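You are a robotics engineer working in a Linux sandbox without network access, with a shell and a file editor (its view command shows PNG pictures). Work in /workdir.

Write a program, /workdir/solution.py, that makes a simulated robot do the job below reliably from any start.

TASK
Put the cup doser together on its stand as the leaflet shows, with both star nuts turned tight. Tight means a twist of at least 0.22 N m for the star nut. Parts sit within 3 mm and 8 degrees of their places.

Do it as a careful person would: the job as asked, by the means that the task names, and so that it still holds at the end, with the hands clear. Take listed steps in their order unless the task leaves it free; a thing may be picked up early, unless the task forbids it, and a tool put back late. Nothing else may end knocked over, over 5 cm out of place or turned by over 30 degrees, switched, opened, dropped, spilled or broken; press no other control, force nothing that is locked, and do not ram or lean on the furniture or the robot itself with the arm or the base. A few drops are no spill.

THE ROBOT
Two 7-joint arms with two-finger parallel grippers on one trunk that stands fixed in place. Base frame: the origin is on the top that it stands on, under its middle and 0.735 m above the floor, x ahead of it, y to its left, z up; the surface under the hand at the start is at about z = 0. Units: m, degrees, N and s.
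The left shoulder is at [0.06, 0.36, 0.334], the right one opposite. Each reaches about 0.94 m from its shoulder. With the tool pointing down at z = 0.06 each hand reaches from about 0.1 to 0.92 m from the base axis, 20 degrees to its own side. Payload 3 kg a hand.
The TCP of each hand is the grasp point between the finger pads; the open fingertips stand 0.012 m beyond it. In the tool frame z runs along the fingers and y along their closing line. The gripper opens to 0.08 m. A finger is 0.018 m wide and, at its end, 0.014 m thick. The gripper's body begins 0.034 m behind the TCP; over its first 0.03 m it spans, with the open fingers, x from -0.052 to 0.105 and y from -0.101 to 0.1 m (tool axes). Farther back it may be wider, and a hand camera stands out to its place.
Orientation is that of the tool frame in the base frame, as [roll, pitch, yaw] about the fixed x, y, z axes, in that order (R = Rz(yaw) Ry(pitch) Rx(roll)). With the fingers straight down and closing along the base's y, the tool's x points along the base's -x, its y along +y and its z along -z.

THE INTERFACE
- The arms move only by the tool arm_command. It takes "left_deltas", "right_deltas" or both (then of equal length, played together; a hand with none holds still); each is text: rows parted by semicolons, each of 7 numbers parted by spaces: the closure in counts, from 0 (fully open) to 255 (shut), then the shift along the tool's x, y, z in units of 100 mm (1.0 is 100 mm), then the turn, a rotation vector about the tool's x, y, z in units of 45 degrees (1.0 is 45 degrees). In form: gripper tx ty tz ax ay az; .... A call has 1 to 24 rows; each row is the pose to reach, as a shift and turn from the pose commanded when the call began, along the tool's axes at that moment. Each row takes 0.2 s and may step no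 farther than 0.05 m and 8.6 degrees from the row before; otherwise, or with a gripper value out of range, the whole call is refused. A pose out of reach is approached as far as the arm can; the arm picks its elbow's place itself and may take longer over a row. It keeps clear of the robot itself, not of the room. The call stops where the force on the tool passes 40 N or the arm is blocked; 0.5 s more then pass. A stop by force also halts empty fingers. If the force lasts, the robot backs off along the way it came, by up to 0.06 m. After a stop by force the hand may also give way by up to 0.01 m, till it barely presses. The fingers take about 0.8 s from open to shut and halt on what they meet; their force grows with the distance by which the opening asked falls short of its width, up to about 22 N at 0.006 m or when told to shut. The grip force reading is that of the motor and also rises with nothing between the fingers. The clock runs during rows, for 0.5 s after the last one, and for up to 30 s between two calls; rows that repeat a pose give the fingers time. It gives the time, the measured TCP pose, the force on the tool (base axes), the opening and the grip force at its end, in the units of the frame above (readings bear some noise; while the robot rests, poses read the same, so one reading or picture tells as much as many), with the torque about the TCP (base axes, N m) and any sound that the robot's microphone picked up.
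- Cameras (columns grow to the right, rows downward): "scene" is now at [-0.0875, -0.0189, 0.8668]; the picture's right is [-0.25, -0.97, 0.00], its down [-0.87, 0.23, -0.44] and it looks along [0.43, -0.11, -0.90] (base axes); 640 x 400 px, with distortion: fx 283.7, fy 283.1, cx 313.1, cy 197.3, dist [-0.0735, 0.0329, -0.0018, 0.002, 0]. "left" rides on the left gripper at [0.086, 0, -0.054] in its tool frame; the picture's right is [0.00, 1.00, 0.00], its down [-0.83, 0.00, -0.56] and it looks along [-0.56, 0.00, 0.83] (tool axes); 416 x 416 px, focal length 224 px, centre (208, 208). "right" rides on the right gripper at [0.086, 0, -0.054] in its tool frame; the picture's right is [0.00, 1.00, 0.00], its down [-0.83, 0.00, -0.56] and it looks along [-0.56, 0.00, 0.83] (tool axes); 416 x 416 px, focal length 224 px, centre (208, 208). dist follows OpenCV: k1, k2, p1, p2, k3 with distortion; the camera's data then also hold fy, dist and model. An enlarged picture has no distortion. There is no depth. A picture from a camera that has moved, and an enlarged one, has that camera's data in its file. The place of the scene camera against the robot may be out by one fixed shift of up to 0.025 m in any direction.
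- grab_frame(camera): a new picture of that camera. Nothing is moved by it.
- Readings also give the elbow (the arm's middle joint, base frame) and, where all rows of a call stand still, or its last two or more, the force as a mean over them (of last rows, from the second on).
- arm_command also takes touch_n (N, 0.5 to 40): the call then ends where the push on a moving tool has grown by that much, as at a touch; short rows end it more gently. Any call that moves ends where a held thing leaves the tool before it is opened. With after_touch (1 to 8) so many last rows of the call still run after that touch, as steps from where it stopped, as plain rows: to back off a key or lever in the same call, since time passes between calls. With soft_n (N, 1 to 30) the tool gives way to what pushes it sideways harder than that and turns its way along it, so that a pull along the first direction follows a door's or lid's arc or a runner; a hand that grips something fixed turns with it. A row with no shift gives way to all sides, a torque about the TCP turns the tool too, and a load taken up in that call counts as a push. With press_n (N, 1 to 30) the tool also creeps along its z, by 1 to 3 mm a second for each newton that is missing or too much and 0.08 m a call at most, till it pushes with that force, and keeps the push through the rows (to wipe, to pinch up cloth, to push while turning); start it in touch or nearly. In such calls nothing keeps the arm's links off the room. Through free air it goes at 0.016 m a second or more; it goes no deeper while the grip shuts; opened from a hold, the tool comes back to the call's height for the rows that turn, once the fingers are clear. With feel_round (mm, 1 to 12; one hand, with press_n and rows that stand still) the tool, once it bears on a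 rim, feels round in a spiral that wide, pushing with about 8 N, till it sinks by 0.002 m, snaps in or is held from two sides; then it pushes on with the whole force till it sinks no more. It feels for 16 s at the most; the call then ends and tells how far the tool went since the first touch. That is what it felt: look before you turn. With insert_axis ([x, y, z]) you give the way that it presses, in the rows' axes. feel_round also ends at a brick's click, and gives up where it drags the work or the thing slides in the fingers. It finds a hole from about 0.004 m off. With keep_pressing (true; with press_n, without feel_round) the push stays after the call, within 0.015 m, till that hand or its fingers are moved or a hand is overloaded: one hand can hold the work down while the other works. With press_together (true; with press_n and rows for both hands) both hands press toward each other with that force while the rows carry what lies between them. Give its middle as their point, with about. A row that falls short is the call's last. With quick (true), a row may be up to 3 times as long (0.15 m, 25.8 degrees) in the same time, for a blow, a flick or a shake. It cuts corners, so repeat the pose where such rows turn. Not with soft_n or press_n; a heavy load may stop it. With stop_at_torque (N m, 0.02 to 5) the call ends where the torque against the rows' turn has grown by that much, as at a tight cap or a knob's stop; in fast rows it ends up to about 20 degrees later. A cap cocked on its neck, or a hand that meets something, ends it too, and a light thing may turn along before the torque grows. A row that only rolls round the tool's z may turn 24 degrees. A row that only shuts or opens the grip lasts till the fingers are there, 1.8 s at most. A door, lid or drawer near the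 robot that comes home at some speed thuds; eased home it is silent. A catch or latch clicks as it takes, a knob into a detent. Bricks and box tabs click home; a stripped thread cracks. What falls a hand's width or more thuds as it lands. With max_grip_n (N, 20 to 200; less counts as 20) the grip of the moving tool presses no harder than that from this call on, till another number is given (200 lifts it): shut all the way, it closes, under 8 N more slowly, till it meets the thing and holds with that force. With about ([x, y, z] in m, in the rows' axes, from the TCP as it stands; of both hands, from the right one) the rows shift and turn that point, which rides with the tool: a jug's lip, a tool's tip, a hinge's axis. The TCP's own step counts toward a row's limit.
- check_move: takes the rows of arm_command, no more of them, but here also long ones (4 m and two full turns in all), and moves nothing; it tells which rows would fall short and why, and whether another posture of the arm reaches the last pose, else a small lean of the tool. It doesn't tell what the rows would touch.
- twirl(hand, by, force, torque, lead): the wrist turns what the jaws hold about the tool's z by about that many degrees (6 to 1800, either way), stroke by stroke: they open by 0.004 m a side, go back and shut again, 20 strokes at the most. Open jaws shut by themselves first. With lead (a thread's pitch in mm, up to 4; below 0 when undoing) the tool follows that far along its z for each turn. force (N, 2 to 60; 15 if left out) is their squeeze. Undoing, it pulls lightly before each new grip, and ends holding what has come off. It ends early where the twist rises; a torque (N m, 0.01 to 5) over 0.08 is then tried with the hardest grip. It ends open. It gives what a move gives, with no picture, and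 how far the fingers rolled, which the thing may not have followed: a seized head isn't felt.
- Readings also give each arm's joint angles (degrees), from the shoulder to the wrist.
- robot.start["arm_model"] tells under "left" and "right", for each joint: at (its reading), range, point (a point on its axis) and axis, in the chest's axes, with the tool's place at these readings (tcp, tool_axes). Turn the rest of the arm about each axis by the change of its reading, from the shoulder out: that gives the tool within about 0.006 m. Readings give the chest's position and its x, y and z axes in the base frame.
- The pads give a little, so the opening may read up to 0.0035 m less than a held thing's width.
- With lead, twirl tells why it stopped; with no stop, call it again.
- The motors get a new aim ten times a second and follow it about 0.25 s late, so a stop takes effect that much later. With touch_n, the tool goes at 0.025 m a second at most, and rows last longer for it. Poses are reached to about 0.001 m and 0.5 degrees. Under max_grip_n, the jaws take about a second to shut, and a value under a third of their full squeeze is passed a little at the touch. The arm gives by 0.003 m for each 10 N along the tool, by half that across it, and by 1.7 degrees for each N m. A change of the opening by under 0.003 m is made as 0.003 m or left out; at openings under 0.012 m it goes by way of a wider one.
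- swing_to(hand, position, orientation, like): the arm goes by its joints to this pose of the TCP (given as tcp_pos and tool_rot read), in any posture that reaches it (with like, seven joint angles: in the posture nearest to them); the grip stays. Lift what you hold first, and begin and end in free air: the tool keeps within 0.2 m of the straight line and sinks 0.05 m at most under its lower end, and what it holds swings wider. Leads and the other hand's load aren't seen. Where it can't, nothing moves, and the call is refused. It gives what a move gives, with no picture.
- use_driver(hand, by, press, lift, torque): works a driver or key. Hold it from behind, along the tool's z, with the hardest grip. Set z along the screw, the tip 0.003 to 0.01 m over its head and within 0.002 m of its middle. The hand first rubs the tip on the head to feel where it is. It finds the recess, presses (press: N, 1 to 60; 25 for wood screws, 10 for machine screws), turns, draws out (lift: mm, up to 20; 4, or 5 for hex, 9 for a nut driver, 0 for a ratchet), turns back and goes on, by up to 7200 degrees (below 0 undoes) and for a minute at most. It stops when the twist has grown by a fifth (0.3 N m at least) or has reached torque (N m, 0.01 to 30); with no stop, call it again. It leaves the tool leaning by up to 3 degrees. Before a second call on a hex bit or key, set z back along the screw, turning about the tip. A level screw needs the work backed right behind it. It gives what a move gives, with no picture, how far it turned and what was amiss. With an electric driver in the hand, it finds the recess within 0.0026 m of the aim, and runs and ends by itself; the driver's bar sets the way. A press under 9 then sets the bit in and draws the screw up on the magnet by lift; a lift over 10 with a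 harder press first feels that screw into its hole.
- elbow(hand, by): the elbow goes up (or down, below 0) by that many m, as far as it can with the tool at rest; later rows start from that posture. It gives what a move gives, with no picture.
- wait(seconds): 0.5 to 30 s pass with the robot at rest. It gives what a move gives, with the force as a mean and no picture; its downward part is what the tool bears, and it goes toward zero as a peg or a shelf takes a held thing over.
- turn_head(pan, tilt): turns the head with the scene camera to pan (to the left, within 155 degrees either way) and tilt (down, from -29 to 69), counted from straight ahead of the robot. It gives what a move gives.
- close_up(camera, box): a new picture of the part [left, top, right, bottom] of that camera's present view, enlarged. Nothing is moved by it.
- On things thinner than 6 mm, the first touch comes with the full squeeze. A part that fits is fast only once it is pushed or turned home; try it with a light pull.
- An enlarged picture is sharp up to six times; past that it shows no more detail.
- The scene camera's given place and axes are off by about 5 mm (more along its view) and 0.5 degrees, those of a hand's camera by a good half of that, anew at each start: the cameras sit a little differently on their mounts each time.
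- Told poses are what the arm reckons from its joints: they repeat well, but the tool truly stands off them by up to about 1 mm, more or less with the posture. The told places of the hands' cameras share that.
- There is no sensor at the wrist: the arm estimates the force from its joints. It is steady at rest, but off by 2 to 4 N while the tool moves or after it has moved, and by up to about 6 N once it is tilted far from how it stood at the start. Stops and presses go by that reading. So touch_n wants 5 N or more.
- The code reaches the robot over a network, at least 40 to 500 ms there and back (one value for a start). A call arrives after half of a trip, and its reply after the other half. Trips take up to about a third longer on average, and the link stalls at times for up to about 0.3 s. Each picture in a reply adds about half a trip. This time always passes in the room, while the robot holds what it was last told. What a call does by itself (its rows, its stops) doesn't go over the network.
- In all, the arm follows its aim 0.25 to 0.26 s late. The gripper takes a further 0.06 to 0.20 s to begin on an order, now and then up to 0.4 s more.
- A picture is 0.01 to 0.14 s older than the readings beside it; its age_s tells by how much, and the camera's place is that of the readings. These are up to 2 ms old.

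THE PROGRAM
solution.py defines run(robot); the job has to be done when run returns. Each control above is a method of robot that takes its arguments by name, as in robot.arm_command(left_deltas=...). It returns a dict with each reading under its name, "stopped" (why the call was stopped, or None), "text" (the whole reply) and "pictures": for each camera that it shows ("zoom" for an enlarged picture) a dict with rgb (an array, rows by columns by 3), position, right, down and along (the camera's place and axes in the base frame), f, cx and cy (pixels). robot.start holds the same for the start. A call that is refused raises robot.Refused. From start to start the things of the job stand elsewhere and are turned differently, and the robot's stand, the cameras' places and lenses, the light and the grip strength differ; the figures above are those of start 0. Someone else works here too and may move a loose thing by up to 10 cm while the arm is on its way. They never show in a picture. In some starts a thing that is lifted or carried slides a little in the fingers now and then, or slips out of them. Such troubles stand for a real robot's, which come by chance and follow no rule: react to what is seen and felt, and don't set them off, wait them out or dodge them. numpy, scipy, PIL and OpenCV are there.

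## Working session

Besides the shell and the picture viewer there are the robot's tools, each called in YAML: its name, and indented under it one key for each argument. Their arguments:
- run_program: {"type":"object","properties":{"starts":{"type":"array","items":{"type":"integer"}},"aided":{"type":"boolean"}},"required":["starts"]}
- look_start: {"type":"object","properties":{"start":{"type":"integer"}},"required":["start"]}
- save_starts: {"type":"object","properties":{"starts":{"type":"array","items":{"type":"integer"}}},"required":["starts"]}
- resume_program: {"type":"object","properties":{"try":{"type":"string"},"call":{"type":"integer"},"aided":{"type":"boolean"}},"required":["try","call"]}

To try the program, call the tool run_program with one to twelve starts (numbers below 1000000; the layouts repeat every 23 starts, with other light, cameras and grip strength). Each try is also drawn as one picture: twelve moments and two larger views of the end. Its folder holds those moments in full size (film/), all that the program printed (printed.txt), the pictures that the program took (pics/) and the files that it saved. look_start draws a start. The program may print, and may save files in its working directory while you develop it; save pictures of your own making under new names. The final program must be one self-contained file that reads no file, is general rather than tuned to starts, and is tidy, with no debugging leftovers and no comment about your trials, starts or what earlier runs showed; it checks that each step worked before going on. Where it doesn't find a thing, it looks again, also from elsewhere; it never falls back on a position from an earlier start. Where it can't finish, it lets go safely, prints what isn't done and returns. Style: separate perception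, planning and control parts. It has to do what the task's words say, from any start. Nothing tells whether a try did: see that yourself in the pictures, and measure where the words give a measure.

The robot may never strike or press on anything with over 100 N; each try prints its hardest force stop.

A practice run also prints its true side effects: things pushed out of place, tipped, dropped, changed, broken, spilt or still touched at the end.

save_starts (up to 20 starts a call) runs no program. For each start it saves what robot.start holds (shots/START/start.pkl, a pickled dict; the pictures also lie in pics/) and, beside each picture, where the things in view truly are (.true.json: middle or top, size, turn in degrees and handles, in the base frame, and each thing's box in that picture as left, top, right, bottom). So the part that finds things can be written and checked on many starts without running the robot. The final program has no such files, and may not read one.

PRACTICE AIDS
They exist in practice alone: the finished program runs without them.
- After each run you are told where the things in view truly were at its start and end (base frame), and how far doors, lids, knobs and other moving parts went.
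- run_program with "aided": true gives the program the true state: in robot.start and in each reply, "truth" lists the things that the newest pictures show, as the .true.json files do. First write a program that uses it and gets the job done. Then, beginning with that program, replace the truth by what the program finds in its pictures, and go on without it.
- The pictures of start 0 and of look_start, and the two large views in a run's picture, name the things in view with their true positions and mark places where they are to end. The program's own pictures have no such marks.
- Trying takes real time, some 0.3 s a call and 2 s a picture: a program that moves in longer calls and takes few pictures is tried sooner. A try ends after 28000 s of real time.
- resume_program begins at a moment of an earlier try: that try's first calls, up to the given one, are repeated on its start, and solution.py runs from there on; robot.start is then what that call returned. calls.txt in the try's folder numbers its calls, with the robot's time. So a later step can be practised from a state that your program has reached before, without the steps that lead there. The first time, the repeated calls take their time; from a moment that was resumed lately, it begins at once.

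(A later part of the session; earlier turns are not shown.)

```bash
cd /workdir; sed -n 330,500p src/p3_planning.py; cat src/p4_control.py
```

```text
def unrest(kind, pose):
    """The cost of letting go of a part in a pose: for how it will lie, and for how far it has to topple."""
    tilt = nearest_rest(kind, pose)
    toppling = abs(lean(pose) - tilt)
    return 0.5 * tilt + 0.4 * toppling + 5 * max(0, toppling - 16)


def standing(load, width):
    """The pose, as near to upright as the hand allows, in which its load can be left on the table."""
    hand = hand_at(width + 0.014, inverse(load.pose))
    needed = np.degrees(np.arctan2(-load.pose[0, 2], -load.pose[2, 2]))
    options = []
    for tilt in np.arange(-75, 66, 3) + needed % 3:
        pose = grounded(load.kind, pointing_down(0, tilt) @ load.pose)
        depth = max(0, 1.5 * MM - hand.moved(pose @ hand.pose).lowest)
        options.append((unrest(load.kind, pose) + 0.05 * abs(tilt) + 1e5 * depth, pose))
    pose = min(options, key=lambda option: option[0])[1]
    return shift(*-pose[:2, 3]) @ pose


def fittings(seat, place, space, held):
    """The clear ways to bring a part, held at `held` in the tool's frame, to its place.

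    Each is a cost and the tool's poses above the stand, at the mouth of the seat, and as far down as the hand can go;
    for a nut, those of its first turn follow.
    """
    kind = seat.kind
    hand = hand_at(kind.width + 2 * RELEASE)
    found = []
    for yaw in headings_alike(kind):
        seated = place @ turn(z=yaw) @ inverse(held)
        for short in np.arange(0, seat.depth - 0.012, 0.002):
            gap = space.tool_gap(shift(z=short) @ seated, [hand])
            if gap > 2.5 * MM:
                poses = [shift(z=z) @ seated for z in (0.145 - place[2, 3], seat.depth + 3 * MM, short)]
                if kind is NUT:
                    poses += [poses[1] @ turn(z=angle) for angle in range(30, FIRST_TURN + 1, 30)]
                gap = way_gap(space, poses, [hand])
                if gap > 2.5 * MM:
                    found.append((tightness(gap) + 1000 * short, poses))
                break
    return found


def headings_alike(kind):
    return np.arange(0, 360, 360 / kind.symmetry if kind.symmetry and kind is not NUT else 15)


@dataclass
class Pick:
    part: Body
    grip: Grip
    way: Approach
    onward: float = 0.0     # the cost of fitting the part with this grip

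    @property
    def cost(self):
        return self.way.cost + self.onward

    @property
    def held(self):
        return inverse(self.grip.poses[-1]) @ self.part.pose


class Planner:
    """Chooses arms, grips and places."""

    def __init__(self, workplace, arms):
        self.workplace, self.arms = workplace, arms
        self.dead_ends = []     # arms, and poses that they failed to get to

    def effort(self, arm, pose):
        """What it costs to get an arm to a pose."""
        if any(other is arm and close(pose, failed, 0.012, 12) for other, failed in self.dead_ends):
            return np.inf
        distance, angle = apart(arm.pose, pose)
        return 4 if arm.parked else min(2.0, 40 * distance + angle / 10) + 2 * distance

    def view(self, point, distance):
        """A pose from which a hand's camera sees the table around a point."""
        space = self.workplace.space()
        options = viewpoints(space, point, distance, self.workplace.bodies())
        return cheapest(approach(arm.side, space, [tool], cost + self.effort(arm, tool))
                        for arm in self.arms.values() for cost, tool in options)

    def calibration(self, arm):
        """Poses that roll a hand half round above the stand, with a swerve toward the post."""
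        stand, space = self.workplace.stand.pose, self.workplace.space()
        rolls = np.arange(0, 181, 30)
        places = apply(stand, at_height(np.outer(np.sin(np.radians(rolls)), (0.07, 0)), 0.19))
        options = []
        for first, offset in itertools.product(range(0, 360, 30), ((0, 0, 0), (0.03, 0.06, 0), (0.03, -0.06, 0))):
            poses = [shift(*place + offset) @ pointing_down(first + roll) for place, roll in zip(places, rolls)]
            options.append(approach(arm.side, space, poses, 30 * np.linalg.norm(offset) + self.effort(arm, poses[0])))
        return cheapest(options)

    def picks(self, part, arm, space, options):
        ways = [(grip, approach(arm.side, space, grip.poses, grip.cost + self.effort(arm, grip.poses[0])))
                for grip in options]
        return sorted((Pick(part, grip, way) for grip, way in ways if way), key=lambda pick: pick.cost)

    def fitting(self, arm, seat, held, space, fitted=None):
        place = self.workplace.place(seat, fitted)
        mouth = apply(place, at_height(0.014 * unit(np.arange(0, 360, 30)), seat.depth + 2 * MM))
        bodies = self.workplace.fixtures(fitted)[1:]
        return cheapest(approach(arm.side, space, poses, cost + 8 * hidden_share(mouth, poses[1], bodies)
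                                 + self.effort(arm, poses[0])) for cost, poses in fittings(seat, place, space, held))

    def direct_pick(self, part, seat, fitted=None):
        """A pick from which the same arm can bring the part to its seat."""
        space = self.workplace.space(part, fitted)
        options, best = grips(part, space) if lean(part.pose) < 45 else [], None
        for arm in self.arms.values():
            for pick in self.picks(part, arm, space, options)[:2]:
                fitting = self.fitting(arm, seat, pick.held, space, fitted)
                if fitting:
                    pick.onward = fitting.cost
                    best = cheapest([best, pick])
                    break
        return best

    def any_pick(self, part):
        """A pick that will at least do for standing the part elsewhere."""
        space, best = self.workplace.space(part), None
        for slant in SLANTS:
            if best and best.cost < slant_cost(slant) + 7:
                break
            options = grips(part, space, slant)
            for arm in self.arms.values():
                best = cheapest([best, *self.picks(part, arm, space, options)])
        return best

    def set_down(self, arm, seat):
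        """A way to put the arm's load on a free spot, if possible one from which it can be fitted later."""
        workplace, kind = self.workplace, arm.load.kind
        fitted = workplace.fitted_before(seat)
        space = workplace.space(fitted=fitted)
        spots = list(itertools.product(np.arange(0.15, 0.65, 0.03), np.arange(*workplace.sides + (0.09, -0.09), 0.03)))
        room = space.tree.query(at_height(spots, 0.015))[0] - kind.shape.high[1]
        costs = (np.hypot(*(spots - workplace.stand.pose[:2, 3]).T) + 0.5 * np.hypot(*(spots - arm.pose[:2, 3]).T)
                 - 4 * np.minimum(room, 0.06))
        hand, left = hand_at(arm.width + 0.014), standing(arm.load, arm.width)
        upright = nearest_rest(kind, left) == 0
        fallbacks = []
        for index in [index for index in np.argsort(costs) if room[index] > 0.025]:
            options = []
            for yaw in range(0, 360, 30):
                tool = shift(*spots[index]) @ turn(z=yaw) @ left @ inverse(arm.load.pose)
                poses = [shift(z=0.09) @ tool, shift(z=0.006) @ tool, tool]
                gap = way_gap(space, poses, [hand, arm.load])
                if gap > 0.008:
                    options.append(approach(arm.side, space, poses, tightness(gap) + self.effort(arm, poses[0])))
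            ways = sorted(filter(None, options), key=lambda way: way.cost)
            for way in ways[:1 if upright and kind is not SCRAPER else 4]:
                part = at_rest(arm.load.moved(way.poses[-1] @ arm.load.pose))
                pick = self.direct_pick(part, seat, fitted) if upright else self.any_pick(part)
                if pick and max(way.cost, pick.way.cost) < AWKWARD:
                    return way
                fallbacks.append((way.cost + (pick.cost if pick else 1000), way))
            if len(fallbacks) > 40:
                break
        return min(fallbacks, key=lambda pair: pair[0])[1] if fallbacks else None


# --------------------------------------------------------------------------------------
# Control
# --------------------------------------------------------------------------------------

class Setback(Exception):
    """A step did not work; the job draws back, looks again and takes another run at it."""
    weight = 1      # how many attempts it uses up


class Slip(Setback):
    """A part has left the fingers."""

    def __init__(self, kind, place):
        super().__init__(f'the {kind.name} slipped out of the fingers')
        self.place = place


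class Failure(Setback):
    """A step did not work, even after all that could be done about it."""
    weight = 4


class OutOfReach(Setback):
    """The arm cannot go the way that was chosen."""
    weight = 0.25


class Link:
    """The robot, with its latest readings."""

    def __init__(self, robot):
        self.robot, self.readings = robot, robot.start

    def call(self, control, **arguments):
        try:
            reply = getattr(self.robot, control)(**arguments)
        except self.robot.Refused as refusal:
            raise Setback(f'{control} was refused: {refusal}') from refusal
        if 'left_tcp_pos' in reply:
            self.readings = reply
        return reply

    def close_up(self, camera, box):
        reply = self.call('close_up', camera=camera, box=[int(side) for side in box])
        return Picture.from_reply(reply['pictures']['zoom'])


def closure_for(opening):
    return int(np.clip(round(255 * (1 - opening / 0.08)), 0, 255))


class Arm:
    VIEW, FOCAL = 416, 224
    ROWS = 22

    def __init__(self, link, side):
        self.link, self.side, self.chain = link, side, Chain(side)
        self.closure = closure_for(self.width)
        self.commanded = self.pose      # rows count from this pose
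        self.mount = None               # how the camera truly sits, once that has been measured
        self.load = None                # the part between the fingers, in the tool frame
        self.shut_width = 0.0

    def reading(self, name):
        return self.link.readings[f'{self.side}_{name}']

    @property
    def pose(self):
        rotation = Rotation.from_euler('xyz', self.reading('tool_rot'), True)
        return make_pose(self.reading('tcp_pos'), rotation.as_matrix())

    @property
    def height(self):
        return self.reading('tcp_pos')[2]

    @property
    def stopped(self):
        return bool(self.link.readings.get('stopped'))

    @property
    def joints(self):
        return np.array(self.reading('joint angles'))

    @property
    def width(self):
        return self.reading('width')

    @property
    def parked(self):
        return apart(self.pose, self.chain.forward(PARKED)[0])[0] < 0.03

    @property
    def riders(self):
        return [hand_at(self.width)] + ([self.load] if self.load else [])

    @property
    def carried(self):
        return self.load.moved(self.pose @ self.load.pose)

    @property
    def fingers(self):
        """What of the hand can hide things from its own camera."""
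        return Body(Shape(*hand_at(self.width).shape.blocks[:7]), self.pose)

    def act(self, control, **arguments):
        """A control that finds its own way, after which the tool is commanded to where it stands."""
        reply = self.link.call(control, hand=self.side, **arguments)
        self.commanded = self.pose
        return reply

    def deltas(self, poses):
        """Poses as rows. Their turns run on past half a turn, so that each is reached the short way from the last."""
        rows, turned = [], np.zeros(3)
        for step in inverse(self.commanded) @ np.array(poses):
            vector = rotation_vector(step)
            turned = min(vector, vector * (1 - 360 / (np.linalg.norm(vector) + 1e-9)),
                         key=lambda option: np.linalg.norm(option - turned))
            rows.append(f'{self.closure} ' + ' '.join(f'{number:.5f}' for number in (*step[:3, 3] / 0.1, *turned / 45)))
        return {f'{self.side}_deltas': ';'.join(rows)}

    def can_follow(self, way):
        """Asks the robot whether the arm would get through the poses."""
        sample = way[::-int(np.ceil(len(way) / self.ROWS))][::-1]
        return f'{self.side} hand would fall short' not in self.link.call('check_move', **self.deltas(sample))

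    def rows(self, poses, **options):
        """Plays poses, one to a row. Tells whether the tool got to the last without being stopped."""
        self.link.call('arm_command', **self.deltas(poses), **options)
        arrived = not self.stopped and close(self.pose, poses[-1], 6 * MM, 2.5)
        self.commanded = blend(poses[-1], self.pose, 0.3) if arrived else self.pose
        self.check_load()
        return arrived

    def follow(self, way, **options):
        """Plays any number of poses, catching up where the tool falls a little short. Tells whether it got through."""
        for first in range(0, len(way), self.ROWS):
            part = way[first:first + self.ROWS]
            goal = part[-1]
            if not self.rows(part + [goal], **options):
                if self.stopped or not close(self.pose, goal, 0.04, 10):
                    return False
                if not self.rows(between(self.pose, goal, 0.01, 3) + [goal], **options):
                    return False
        return True

    def move(self, *poses, step=0.02, **options):
        """Goes along straight lines through the poses. Tells whether it got there."""
        return self.follow([pose for a, b in zip([self.commanded, *poses], poses) for pose in between(a, b, step, 7)],
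                           **options)

    def go(self, *poses, step=0.02, **options):
        if not self.move(*poses, step=step, **options):
            raise Setback(f'the {self.side} hand was stopped on its way')

    def rise_to(self, level):
        self.go(at_level(self.commanded, level))

    def settle(self, pose):
        """Goes to a nearby pose as exactly as the arm can."""
        for _ in range(3):
            if not close(self.pose, pose, 0.35 * MM, 0.4):
                self.go(pose, step=0.01)

    def push_down(self, level, step, force, sway_about=None):
        """Lowers the tool toward a level until it meets a force, and leaves it resting there.

        With `sway_about`, it also turns to and fro about that pose's z axis.
        """
        drop = self.commanded[2, 3] - level
        way = between(self.commanded, shift(z=-drop) @ self.commanded, max(step, drop / self.ROWS), 7)
        if sway_about is not None:
            way = [sway_about @ turn(z=2 * np.sin(row * np.pi / 4)) @ inverse(sway_about) @ pose
                   for row, pose in enumerate(way)]
        self.rows(way + way[-1:], touch_n=force)
        if not self.stopped and self.height > level + 2 * MM:
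            self.commanded = way[-1]
            self.rows([at_level(way[-1], self.height)] * 2)

    def feel_way_in(self):
        """Presses the load down on a rim and feels round until it sinks."""
        self.rows([self.commanded] * 3, press_n=8, feel_round=3, insert_axis=(-self.pose[2, :3]).tolist())
        self.commanded = self.pose

    def start_thread(self, degrees):
        """Turns the load clockwise on a stud without letting go. Tells whether a light pull then finds it caught."""
        start = self.commanded
        self.rows([start @ turn(z=angle) for angle in np.arange(0, degrees + 1, 15)], press_n=5)
        resting = self.commanded = at_level(start @ turn(z=degrees), self.height)
        self.rows([shift(z=rise * MM) @ resting for rise in (2, 4, 6, 8, 8)])
        caught = self.height < resting[2, 3] + 2.5 * MM
        self.commanded = shift(z=8 * MM) @ resting
        self.rows([shift(z=2 * MM) @ resting] * 2)
        return caught

    def swing(self, stops):
        """Swings through postures, bringing the elbow along where rows leave it behind. Tells whether it arrived."""
        postures = [self.joints]
        for stop in stops:
            swivels = self.chain.swivel(np.linspace(postures[-1], stop, 9))
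            postures.extend(np.linspace(postures[-1], stop, 2 + int(np.ptp(swivels) / 15))[1:])
        for start, end in zip(postures, postures[1:]):
            way = self.chain.swing(start, end)
            free = self.can_follow(way)
            if not (free and self.follow(way)):
                if free and 'other arm' not in str(self.link.readings.get('stopped')):
                    raise Setback(f'the {self.side} arm was stopped on its way')
                if not self.swing_to(self.chain.forward(end)[0], end):
                    return False
            if np.linalg.norm(self.chain.forward(self.joints)[1][0] - self.chain.forward(end)[1][0]) > 0.07:
                self.straighten(end)
        return True

    def swing_to(self, pose, like):
        """Has the robot go by the joints to a pose, in a posture like the given one. Tells whether it did."""
        try:
            self.act('swing_to', position=pose[:3, 3].tolist(), like=like.tolist(),
                     orientation=Rotation.from_matrix(pose[:3, :3]).as_euler('xyz', True).tolist())
        except Setback:
            return False
        self.check_load()
        return close(self.pose, pose, 0.01, 3)

    def retreat(self):
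        """Goes to the parked posture where no way there is known, from above everything on the table."""
        self.move(at_level(self.commanded, max(self.height, 0.38)), touch_n=20)
        if not self.swing_to(self.chain.forward(PARKED)[0], PARKED):
            raise Setback(f'the {self.side} arm cannot get out of the way')

    def straighten(self, posture):
        """Brings the elbow to where a posture has it, in steps so small that the tool keeps its place."""
        start, pose = self.joints, self.pose
        stray = apart(self.chain.forward((start + posture) / 2)[0], self.chain.forward(start)[0])[0]
        for like in np.linspace(start, posture, 2 + int(np.sqrt(stray / (6 * MM))))[1:]:
            if not self.swing_to(pose, like):
                break

    def open(self, opening):
        self.load = None
        if self.closure != closure_for(opening):
            self.closure = closure_for(opening)
            self.rows([self.commanded])

    def seize(self, part, width):
        """Shuts the fingers on a part. Tells whether they stopped at its width."""
        held = inverse(self.pose) @ part.pose
        self.closure = 255
        self.rows([self.commanded])
        self.shut_width = self.width
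        if abs(self.width - width) < 5 * MM:
            self.load = part.moved(shift(y=-apply(held, part.shape.middle * (0, 0, 1))[1]) @ held)
        return self.load is not None

    def check_load(self):
        if self.load and self.width < self.shut_width - 0.009:
            kind, self.load = self.load.kind, None
            raise Slip(kind, self.pose[:2, 3])

    def look(self, points=None):
        """A picture from the hand's camera, enlarged to the given points."""
        box = [0, 0, self.VIEW, self.VIEW]
        if points is not None:
            offsets = apply(inverse(self.pose), points) - CAMERA
            pixels = (self.VIEW / 2 + self.FOCAL * offsets @ np.c_[(0, 1, 0), np.cross(SIGHT, (0, 1, 0))]
                      / np.maximum(offsets @ SIGHT, 0.01)[:, None])
            half = np.clip(np.ptp(pixels, axis=0).max() / 2 + 14, 45, self.VIEW / 2)
            middle = np.clip((pixels.min(0) + pixels.max(0)) / 2, half, self.VIEW - half)
            corner = np.round(middle - half)
            box = [*corner, *np.minimum(corner + int(2 * half), self.VIEW)]
        picture = self.link.close_up(self.side, box)
        # The camera is placed by the tool's reading, so that what it sees is in the frame in which the arm moves.
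        pose = make_pose(apply(self.pose, CAMERA), picture.pose[:3, :3])
        return picture.seen_from(pose if self.mount is None else pose @ self.mount)

    def twirl(self, degrees, lead, torque):
        """Screws on what is between the fingers. Gives the reason why that stopped early, if it did."""
        self.load = None
        reply = self.act('twirl', by=degrees, lead=lead, torque=torque)
        self.closure = closure_for(self.width)
        return reply['stopped']


class Head:
    VIEWS = [(0, 65), (-15, 60), (15, 60), (0, 50)]     # pan and tilt
    SIZE, TILE = np.array([640, 400]), np.array([213, 133])

    def __init__(self, link):
        self.link, self.views = link, itertools.cycle(self.VIEWS)
        self.error = np.eye(4)      # from the told place of the camera to its true one

    def turn_to_next_view(self):
        pan, tilt = next(self.views)
        self.link.call('turn_head', pan=pan, tilt=tilt)

    def overview(self):
        return self.link.close_up('scene', (0, 0, *self.SIZE))

    def close_up(self, pixel):
        corner = np.clip(np.round(pixel - self.TILE / 2), 0, self.SIZE - self.TILE)
        return self.link.close_up('scene', (*corner, *corner + self.TILE))

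    def tiles(self):
        pictures = [self.close_up(np.array([u, v])) for v in (141, 236) for u in (136, 258, 380, 502)]
        return [picture.seen_from(self.error @ picture.pose) for picture in pictures]
```

```bash
cd /workdir; sed -n 1,330p src/p5_task.py
```

```text
# --------------------------------------------------------------------------------------
# The job
# --------------------------------------------------------------------------------------

@dataclass
class Placing:
    """A load that is lined up over its seat."""
    arm: Arm
    seat: Seat
    above: np.ndarray   # the tool's pose above the stand
    seated: float       # the tool's height with the part home
    short: float        # by how much the hand has to stay above that
    firm: bool = False  # whether the part was felt to be home: pressed down to its level, or screwed tight
    slipped: bool = False


class Job:
    ATTEMPTS = 8
    THREAD_PITCH = 1.25
    TORQUE = 0.4
    TOLERANCE = 2.8 * MM
    SPRING = 22 * MM    # how far the arm may give under a firm push
    # Where the hands look for missing parts: first where the robot hides the table from its head, then all over.
    LOOKOUTS = [(0.25, -0.7), (0.25, 0.7), (0.1, 0.0), (0.05, -0.2), (0.05, 0.2), (0.55, -0.7), (0.55, 0.7),
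                *itertools.product((0.3, 0.6), (0.25, 0.0, -0.3))]
    # Shifts toward the camera's side for each try at a seat; that is the direction which a picture tells least well.
    NUDGES = np.array([-0.3, -1.1, 0.5]) * MM

    def __init__(self, robot):
        self.link = Link(robot)
        self.arms = {side: Arm(self.link, side) for side in ('left', 'right')}
        self.head = Head(self.link)
        self.workplace = Workplace()
        self.planner = Planner(self.workplace, self.arms)
        self.placing = None
        self.drops = []         # where parts have slipped out since the last stocktaking
        self.wary = False       # whether parts that turn up are to be checked from nearby
        self.doubts = []

    # Getting about

    def travel(self, arm, way):
        """Brings an arm to the beginning of an approach. One that it cannot make is not chosen again."""
        self.park(*(other for other in self.arms.values() if other is not arm))
        self.planner.dead_ends.append((arm, way.poses[0]))
        if not self.swing(arm, way.posture):
            self.park(arm)
            if not self.swing(arm, way.posture):
                raise OutOfReach(f'there is no clear way for the {arm.side} arm')
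        if not arm.can_follow(way.poses):
            arm.straighten(way.posture)
            if not arm.can_follow(way.poses):
                raise OutOfReach(f'the {arm.side} hand cannot go in that way')
        self.planner.dead_ends.pop()

    def swing(self, arm, posture):
        """Swings an arm to a posture. Tells whether there was a clear way."""
        stops = route(arm.chain, self.workplace.space(), arm.joints, posture, arm.riders)
        return stops is not None and arm.swing(stops)

    def park(self, *arms):
        for arm in arms:
            if not arm.parked:
                if not self.swing(arm, PARKED):
                    arm.retreat()
                arm.straighten(PARKED)

    def withdraw(self):
        """Lifts the hands out from between the things on the table."""
        for arm in self.arms.values():
            tool, space = arm.pose, self.workplace.space()
            rise = next((rise for rise in np.arange(0, 0.14, 0.01) if tool[2, 3] + rise > 0.11
                         and space.tool_gap(shift(z=rise) @ tool, arm.riders, 0.03) > 0.015), 0.02)
            if rise > 0:
                arm.move(shift(z=rise) @ tool, touch_n=20)

    # Looking

    def survey(self):
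        """Finds the stand and the leaflets, and measures the head's camera and one hand's against the stand."""
        workplace, head = self.workplace, self.head
        self.park(*self.arms.values())
        head.turn_to_next_view()
        overview = head.overview()
        found = find_stand(overview)
        if found is None:
            raise Setback('the stand was not found')
        seen = fit(head.close_up(overview.project(found.body.middle)), found.body,
                   Play((0.02, 0.02, 0.02), (0.3, 0.3, 5)), reach=6 * MM).body
        workplace.stand = rough = levelled(seen)
        overview = overview.seen_from(rough.pose @ inverse(seen.pose) @ overview.pose)
        leaflets = workplace.leaflets = find_leaflets(overview)
        workplace.sides = find_sides(overview, rough)
        workplace.far_edge = find_far_edge(overview, rough, workplace.sides)
        self.calibrate(self.arms['right' if rough.pose[1, 3] > -0.1 else 'left'])
        head.error = workplace.stand.pose @ inverse(seen.pose)
        workplace.leaflets = [body.moved(workplace.stand.pose @ inverse(rough.pose) @ body.pose) for body in leaflets]
        workplace.sides += (workplace.stand.pose - rough.pose)[1, 3]
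        workplace.far_edge += (workplace.stand.pose - rough.pose)[0, 3]

    def calibrate(self, arm):
        """Measures how a hand's camera sits by rolling the hand over the stand."""
        workplace, way = self.workplace, self.planner.calibration(arm)
        if way is None:
            raise Setback(f'the {arm.side} arm cannot reach the stand')
        self.travel(arm, way)
        views, stand = [], workplace.stand
        for index, pose in enumerate(way.poses[::3]):
            arm.go(*way.poses[max(0, 3 * index - 2):3 * index], pose)
            picture, others = arm.look(), workplace.bodies(workplace.stand) + [arm.fingers]
            rough = locate(picture, stand, Play((0.02, 0.02, 0.005), (0.5, 0.5, 5)), others, 0.05,
                           [stand.pose @ turn(z=yaw) for yaw in range(-2, 3)])
            views.append(fit(picture, rough.body, Play((0.005, 0.005, 0.005), (1, 1, 1)), others))
            if views[-1].support < 0.4:
                raise Setback('the stand was not where it had been seen')
            stand = levelled(views[-1].body)
        arm.mount, workplace.stand = calibrate(views, stand)

    def ready(self, side):
        arm = self.arms[side]
        if arm.mount is None:
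            self.calibrate(arm)
        return arm

    def look_at(self, place, distance):
        """Brings a hand's camera to where it sees the table around a place. Gives that arm, or None."""
        view = self.planner.view(place, distance)
        if view is None:
            return None
        arm = self.ready(view.side)
        self.travel(arm, view)
        return arm

    def zoom_in(self, arm, part, reach):
        """Finds a loose part, within `reach` of its place, in an enlarged picture."""
        around = np.vstack([part.surface + (*reach * unit(angle), 0) for angle in range(0, 360, 90)])
        return self.workplace.sight(arm.look(around), part, [arm.fingers], reach)

    def examine(self, part):
        """Looks at a loose part from nearby, and forgets it if it is not there."""
        arm = self.look_at(part.middle, 0.22) or self.look_at(part.middle, 0.32)
        seen = self.zoom_in(arm, part, 0.015) if arm else part
        if seen:
            part.pose = seen.pose
        else:
            self.workplace.loose.remove(part)

    def add_parts(self, parts):
        for part in parts:
            self.workplace.add(part, self.workplace.upset)
            if self.wary:
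                self.examine(part)

    def take_stock(self):
        """Finds the loose parts, with the head and, while any is missing, with the hands' cameras."""
        workplace = self.workplace
        self.park(*self.arms.values())
        tiles = self.head.tiles()
        workplace.loose = [part for part in workplace.loose if still_there(part, tiles, workplace.bodies(part))]
        self.add_parts(workplace.discover(tiles))
        views = []
        for x, y in self.drops + self.LOOKOUTS:
            place = np.array([x, np.clip(y, *workplace.sides + (0.13, -0.13)), 0])
            if arm := workplace.missing() and self.look_at(place, 0.32):
                picture, hiding = arm.look(), [arm.fingers]
                views.append((picture, hiding))
                self.add_parts(workplace.discover([picture], hiding))
        for view in views if workplace.upset else ():
            self.add_parts(workplace.discover_askew(*view))
        workplace.upset |= bool(workplace.missing())
        workplace.stale, self.wary, self.drops = False, True, []

    def review(self, arm, part):
        """Looks at a loose part and its neighbours from above, and checks that it is still there."""
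        workplace, picture, hiding = self.workplace, arm.look(), [arm.fingers]
        gone = []
        for body in sorted(workplace.loose, key=lambda body: body is not part):
            if body is part or (apart(body.pose, part.pose)[0] < 0.2
                                and picture.edges(body, workplace.bodies(body) + hiding)[2] > 0.8):
                seen = None if body in workplace.unsure else workplace.sight(picture, body, hiding, 0.015)
                seen = seen or self.zoom_in(arm, body, 0.015)
                if seen:
                    body.pose = seen.pose
                else:
                    gone.append(body)
        if gone:
            workplace.loose = [body for body in workplace.loose if body not in gone]
            count = len(workplace.loose) + len(gone)
            for found in workplace.discover([picture], hiding):
                workplace.add(found, workplace.upset)
            workplace.stale |= len(workplace.loose) < count
        if part in gone:
            raise Setback(f'the {part.kind.name} is no longer where it was')

    def measure_load(self, arm, picture):
        """Finds how the part sits between the fingers now."""
        tool, part = arm.pose, arm.carried
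        others = [arm.fingers] + self.workplace.fixtures()[1:]
        axes, pads = tool[:3, :3], apply(tool, (0, 0, 0.007))
        firm = fit(picture, part, Play((1 * MM, 1 * MM, 0.25 * MM), (0.15, 0.25, 1.5), axes, pads), others)
        loose = Play((0.008, 1 * MM, 0.008), (1, 10, 8), axes, pads)
        slid = locate(picture, part, loose, others, 0.008)
        if max(firm.support, slid.support) < 0.55:
            slid = locate(picture, part, loose, others, 0.008,
                          [tool @ shift(z=0.007) @ turn(y=angle) @ shift(z=z * MM - 0.007) @ arm.load.pose
                           for angle in range(-48, 49, 6) for z in range(-12, 13, 4)])
        match = slid if slid.support > firm.support + 0.06 else firm
        arm.load = part.moved(inverse(tool) @ match.body.pose)
        return match.support > 0.35

    def sight_seat(self, arm, picture, seat, play):
        """Where a seat is, as this hand's camera sees it."""
        workplace = self.workplace
        base = workplace.base(seat)
        others = workplace.bodies(base) + [arm.fingers] + ([arm.carried] if arm.load else [])
        match = fit(picture, base, Play((play, play, 0.4 * MM), (0.05, 0.05, 1.5 if seat.on else 0.2)), others)
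        if match.support < 0.3:
            return workplace.place(seat)
        workplace.take_sighting(seat, match.body)
        return match.body.pose @ seat.pose

    # Taking and putting down

    def take(self, part, plan):
        """Takes a loose part with the pick that `plan` gives for it. Gives the arm that holds it."""
        looking = None
        for looks in range(5):
            pick = plan(part)
            if pick is None:
                raise Setback(f'the {part.kind.name} cannot be gripped where it lies')
            arm = self.ready(pick.way.side)
            arm.open(pick.grip.opening)
            there = arm is looking and close(arm.pose, pick.grip.poses[0], 0.02, 12)
            if not there:
                self.travel(arm, pick.way)
            if (there or looks == 2) and self.grip(arm, pick):
                return arm
            self.review(arm, part)
            looking = arm
        raise Setback(f'the {part.kind.name} could not be taken')

    def grip(self, arm, pick):
        """Goes down on a part, grips it and lifts it. Where that fails, the hand comes back up empty."""
        part, (above, near, around) = pick.part, pick.grip.poses
        seen = arm.move(above, near, touch_n=10) and self.zoom_in(arm, part, 5 * MM)
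        blocked = not seen
        if seen:
            correction, expected, part.pose = seen.pose @ inverse(part.pose), part.pose, seen.pose
            if close(expected, seen.pose, 4 * MM, 8):
                near, around = correction @ near, correction @ around
                blocked = not arm.move(near, around, step=0.005, touch_n=8)
                if not blocked and arm.seize(part, pick.grip.width):
                    self.workplace.loose.remove(part)
                    arm.go(shift(z=3 * MM) @ around, shift(z=3 * MM) @ near, above)
                    return True
        if blocked:
            self.planner.dead_ends.append((arm, above))
        arm.open(pick.grip.opening)
        arm.go(near, above)
        return False

    def put_down(self, arm, seat):
        way = self.planner.set_down(arm, seat)
        if way is None:
            raise Setback(f'there is no free spot for the {arm.load.kind.name}')
        self.travel(arm, way)
        if arm.move(way.poses[1], touch_n=10):
            arm.move(shift(z=-3 * MM) @ way.poses[2], step=0.0015, touch_n=5)
        part = arm.carried
        arm.open(arm.width + 0.014)
        self.workplace.add(at_rest(part), unsure=lean(part.pose) > 6)
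        arm.go(way.poses[0])

    def relocate(self, part, seat):
        """Stands a part that cannot be brought to its seat as it lies on a free spot."""
        arm = self.take(part, self.planner.any_pick)
        self.measure_load(arm, arm.look(arm.carried.surface))
        self.put_down(arm, seat)

    def clear_ahead(self):
        """Moves those parts away now that the growing doser would shut in."""
        workplace = self.workplace
        if workplace.stale:
            self.take_stock()
        for part in list(workplace.loose):
            seat = last_seat(part.kind)
            if part in workplace.loose and np.linalg.norm(part.middle - workplace.stand.middle) < 0.3:
                later = workplace.space(part, workplace.fitted_before(seat))
                if not grips(part, later) and self.planner.any_pick(part):
                    self.relocate(part, seat)

    def make_room(self, part):
        """Has a closer look at a part that cannot be gripped, and moves its nearest neighbour away."""
        loose = self.workplace.loose
        self.examine(part)
        if part in loose and not self.planner.any_pick(part):
            distances = {other: np.linalg.norm(other.middle - part.middle) - other.shape.radius for other in loose}
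            for other in sorted(loose, key=distances.get):
                if other is not part and distances[other] < 0.1 and self.planner.any_pick(other):
                    return self.relocate(other, last_seat(other.kind))
        return None

    def fetch(self, seat):
        """Gets a part for a seat into a hand that can bring it there."""
        workplace, planner = self.workplace, self.planner
        if workplace.stale or not any(part.kind is seat.kind for part in workplace.loose):
            self.take_stock()
        for moved in range(6):
            parts = [part for part in workplace.loose if part.kind is seat.kind]
            if not parts:
                raise Failure(f'no {seat.kind.name} was found')
            pick, makeshift = cheapest(planner.direct_pick(part, seat) for part in parts), None
            if pick is None or (pick.way.cost > AWKWARD and not moved):
                makeshift = cheapest(planner.any_pick(part) for part in parts)
            if pick and not (makeshift and makeshift.cost + 12 < pick.way.cost):
                return self.take(pick.part, lambda part: planner.direct_pick(part, seat))
            if makeshift is None:
                self.make_room(parts[0])
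                raise Setback(f'the {seat.kind.name} cannot be gripped where it lies')
            self.relocate(makeshift.part, seat)
        raise Setback(f'the {seat.kind.name} could not be stood where it can be fitted from')

    # Fitting

    def aim(self, arm, seat, play):
        """Looks at the load and its seat in one picture; gives the tool's pose that would seat it."""
        mouth = apply(self.workplace.place(seat), at_height(0.04 * unit(np.arange(0, 360, 45)), seat.depth))
        picture = arm.look(np.vstack([arm.carried.surface, mouth]) if seat.on else None)
```

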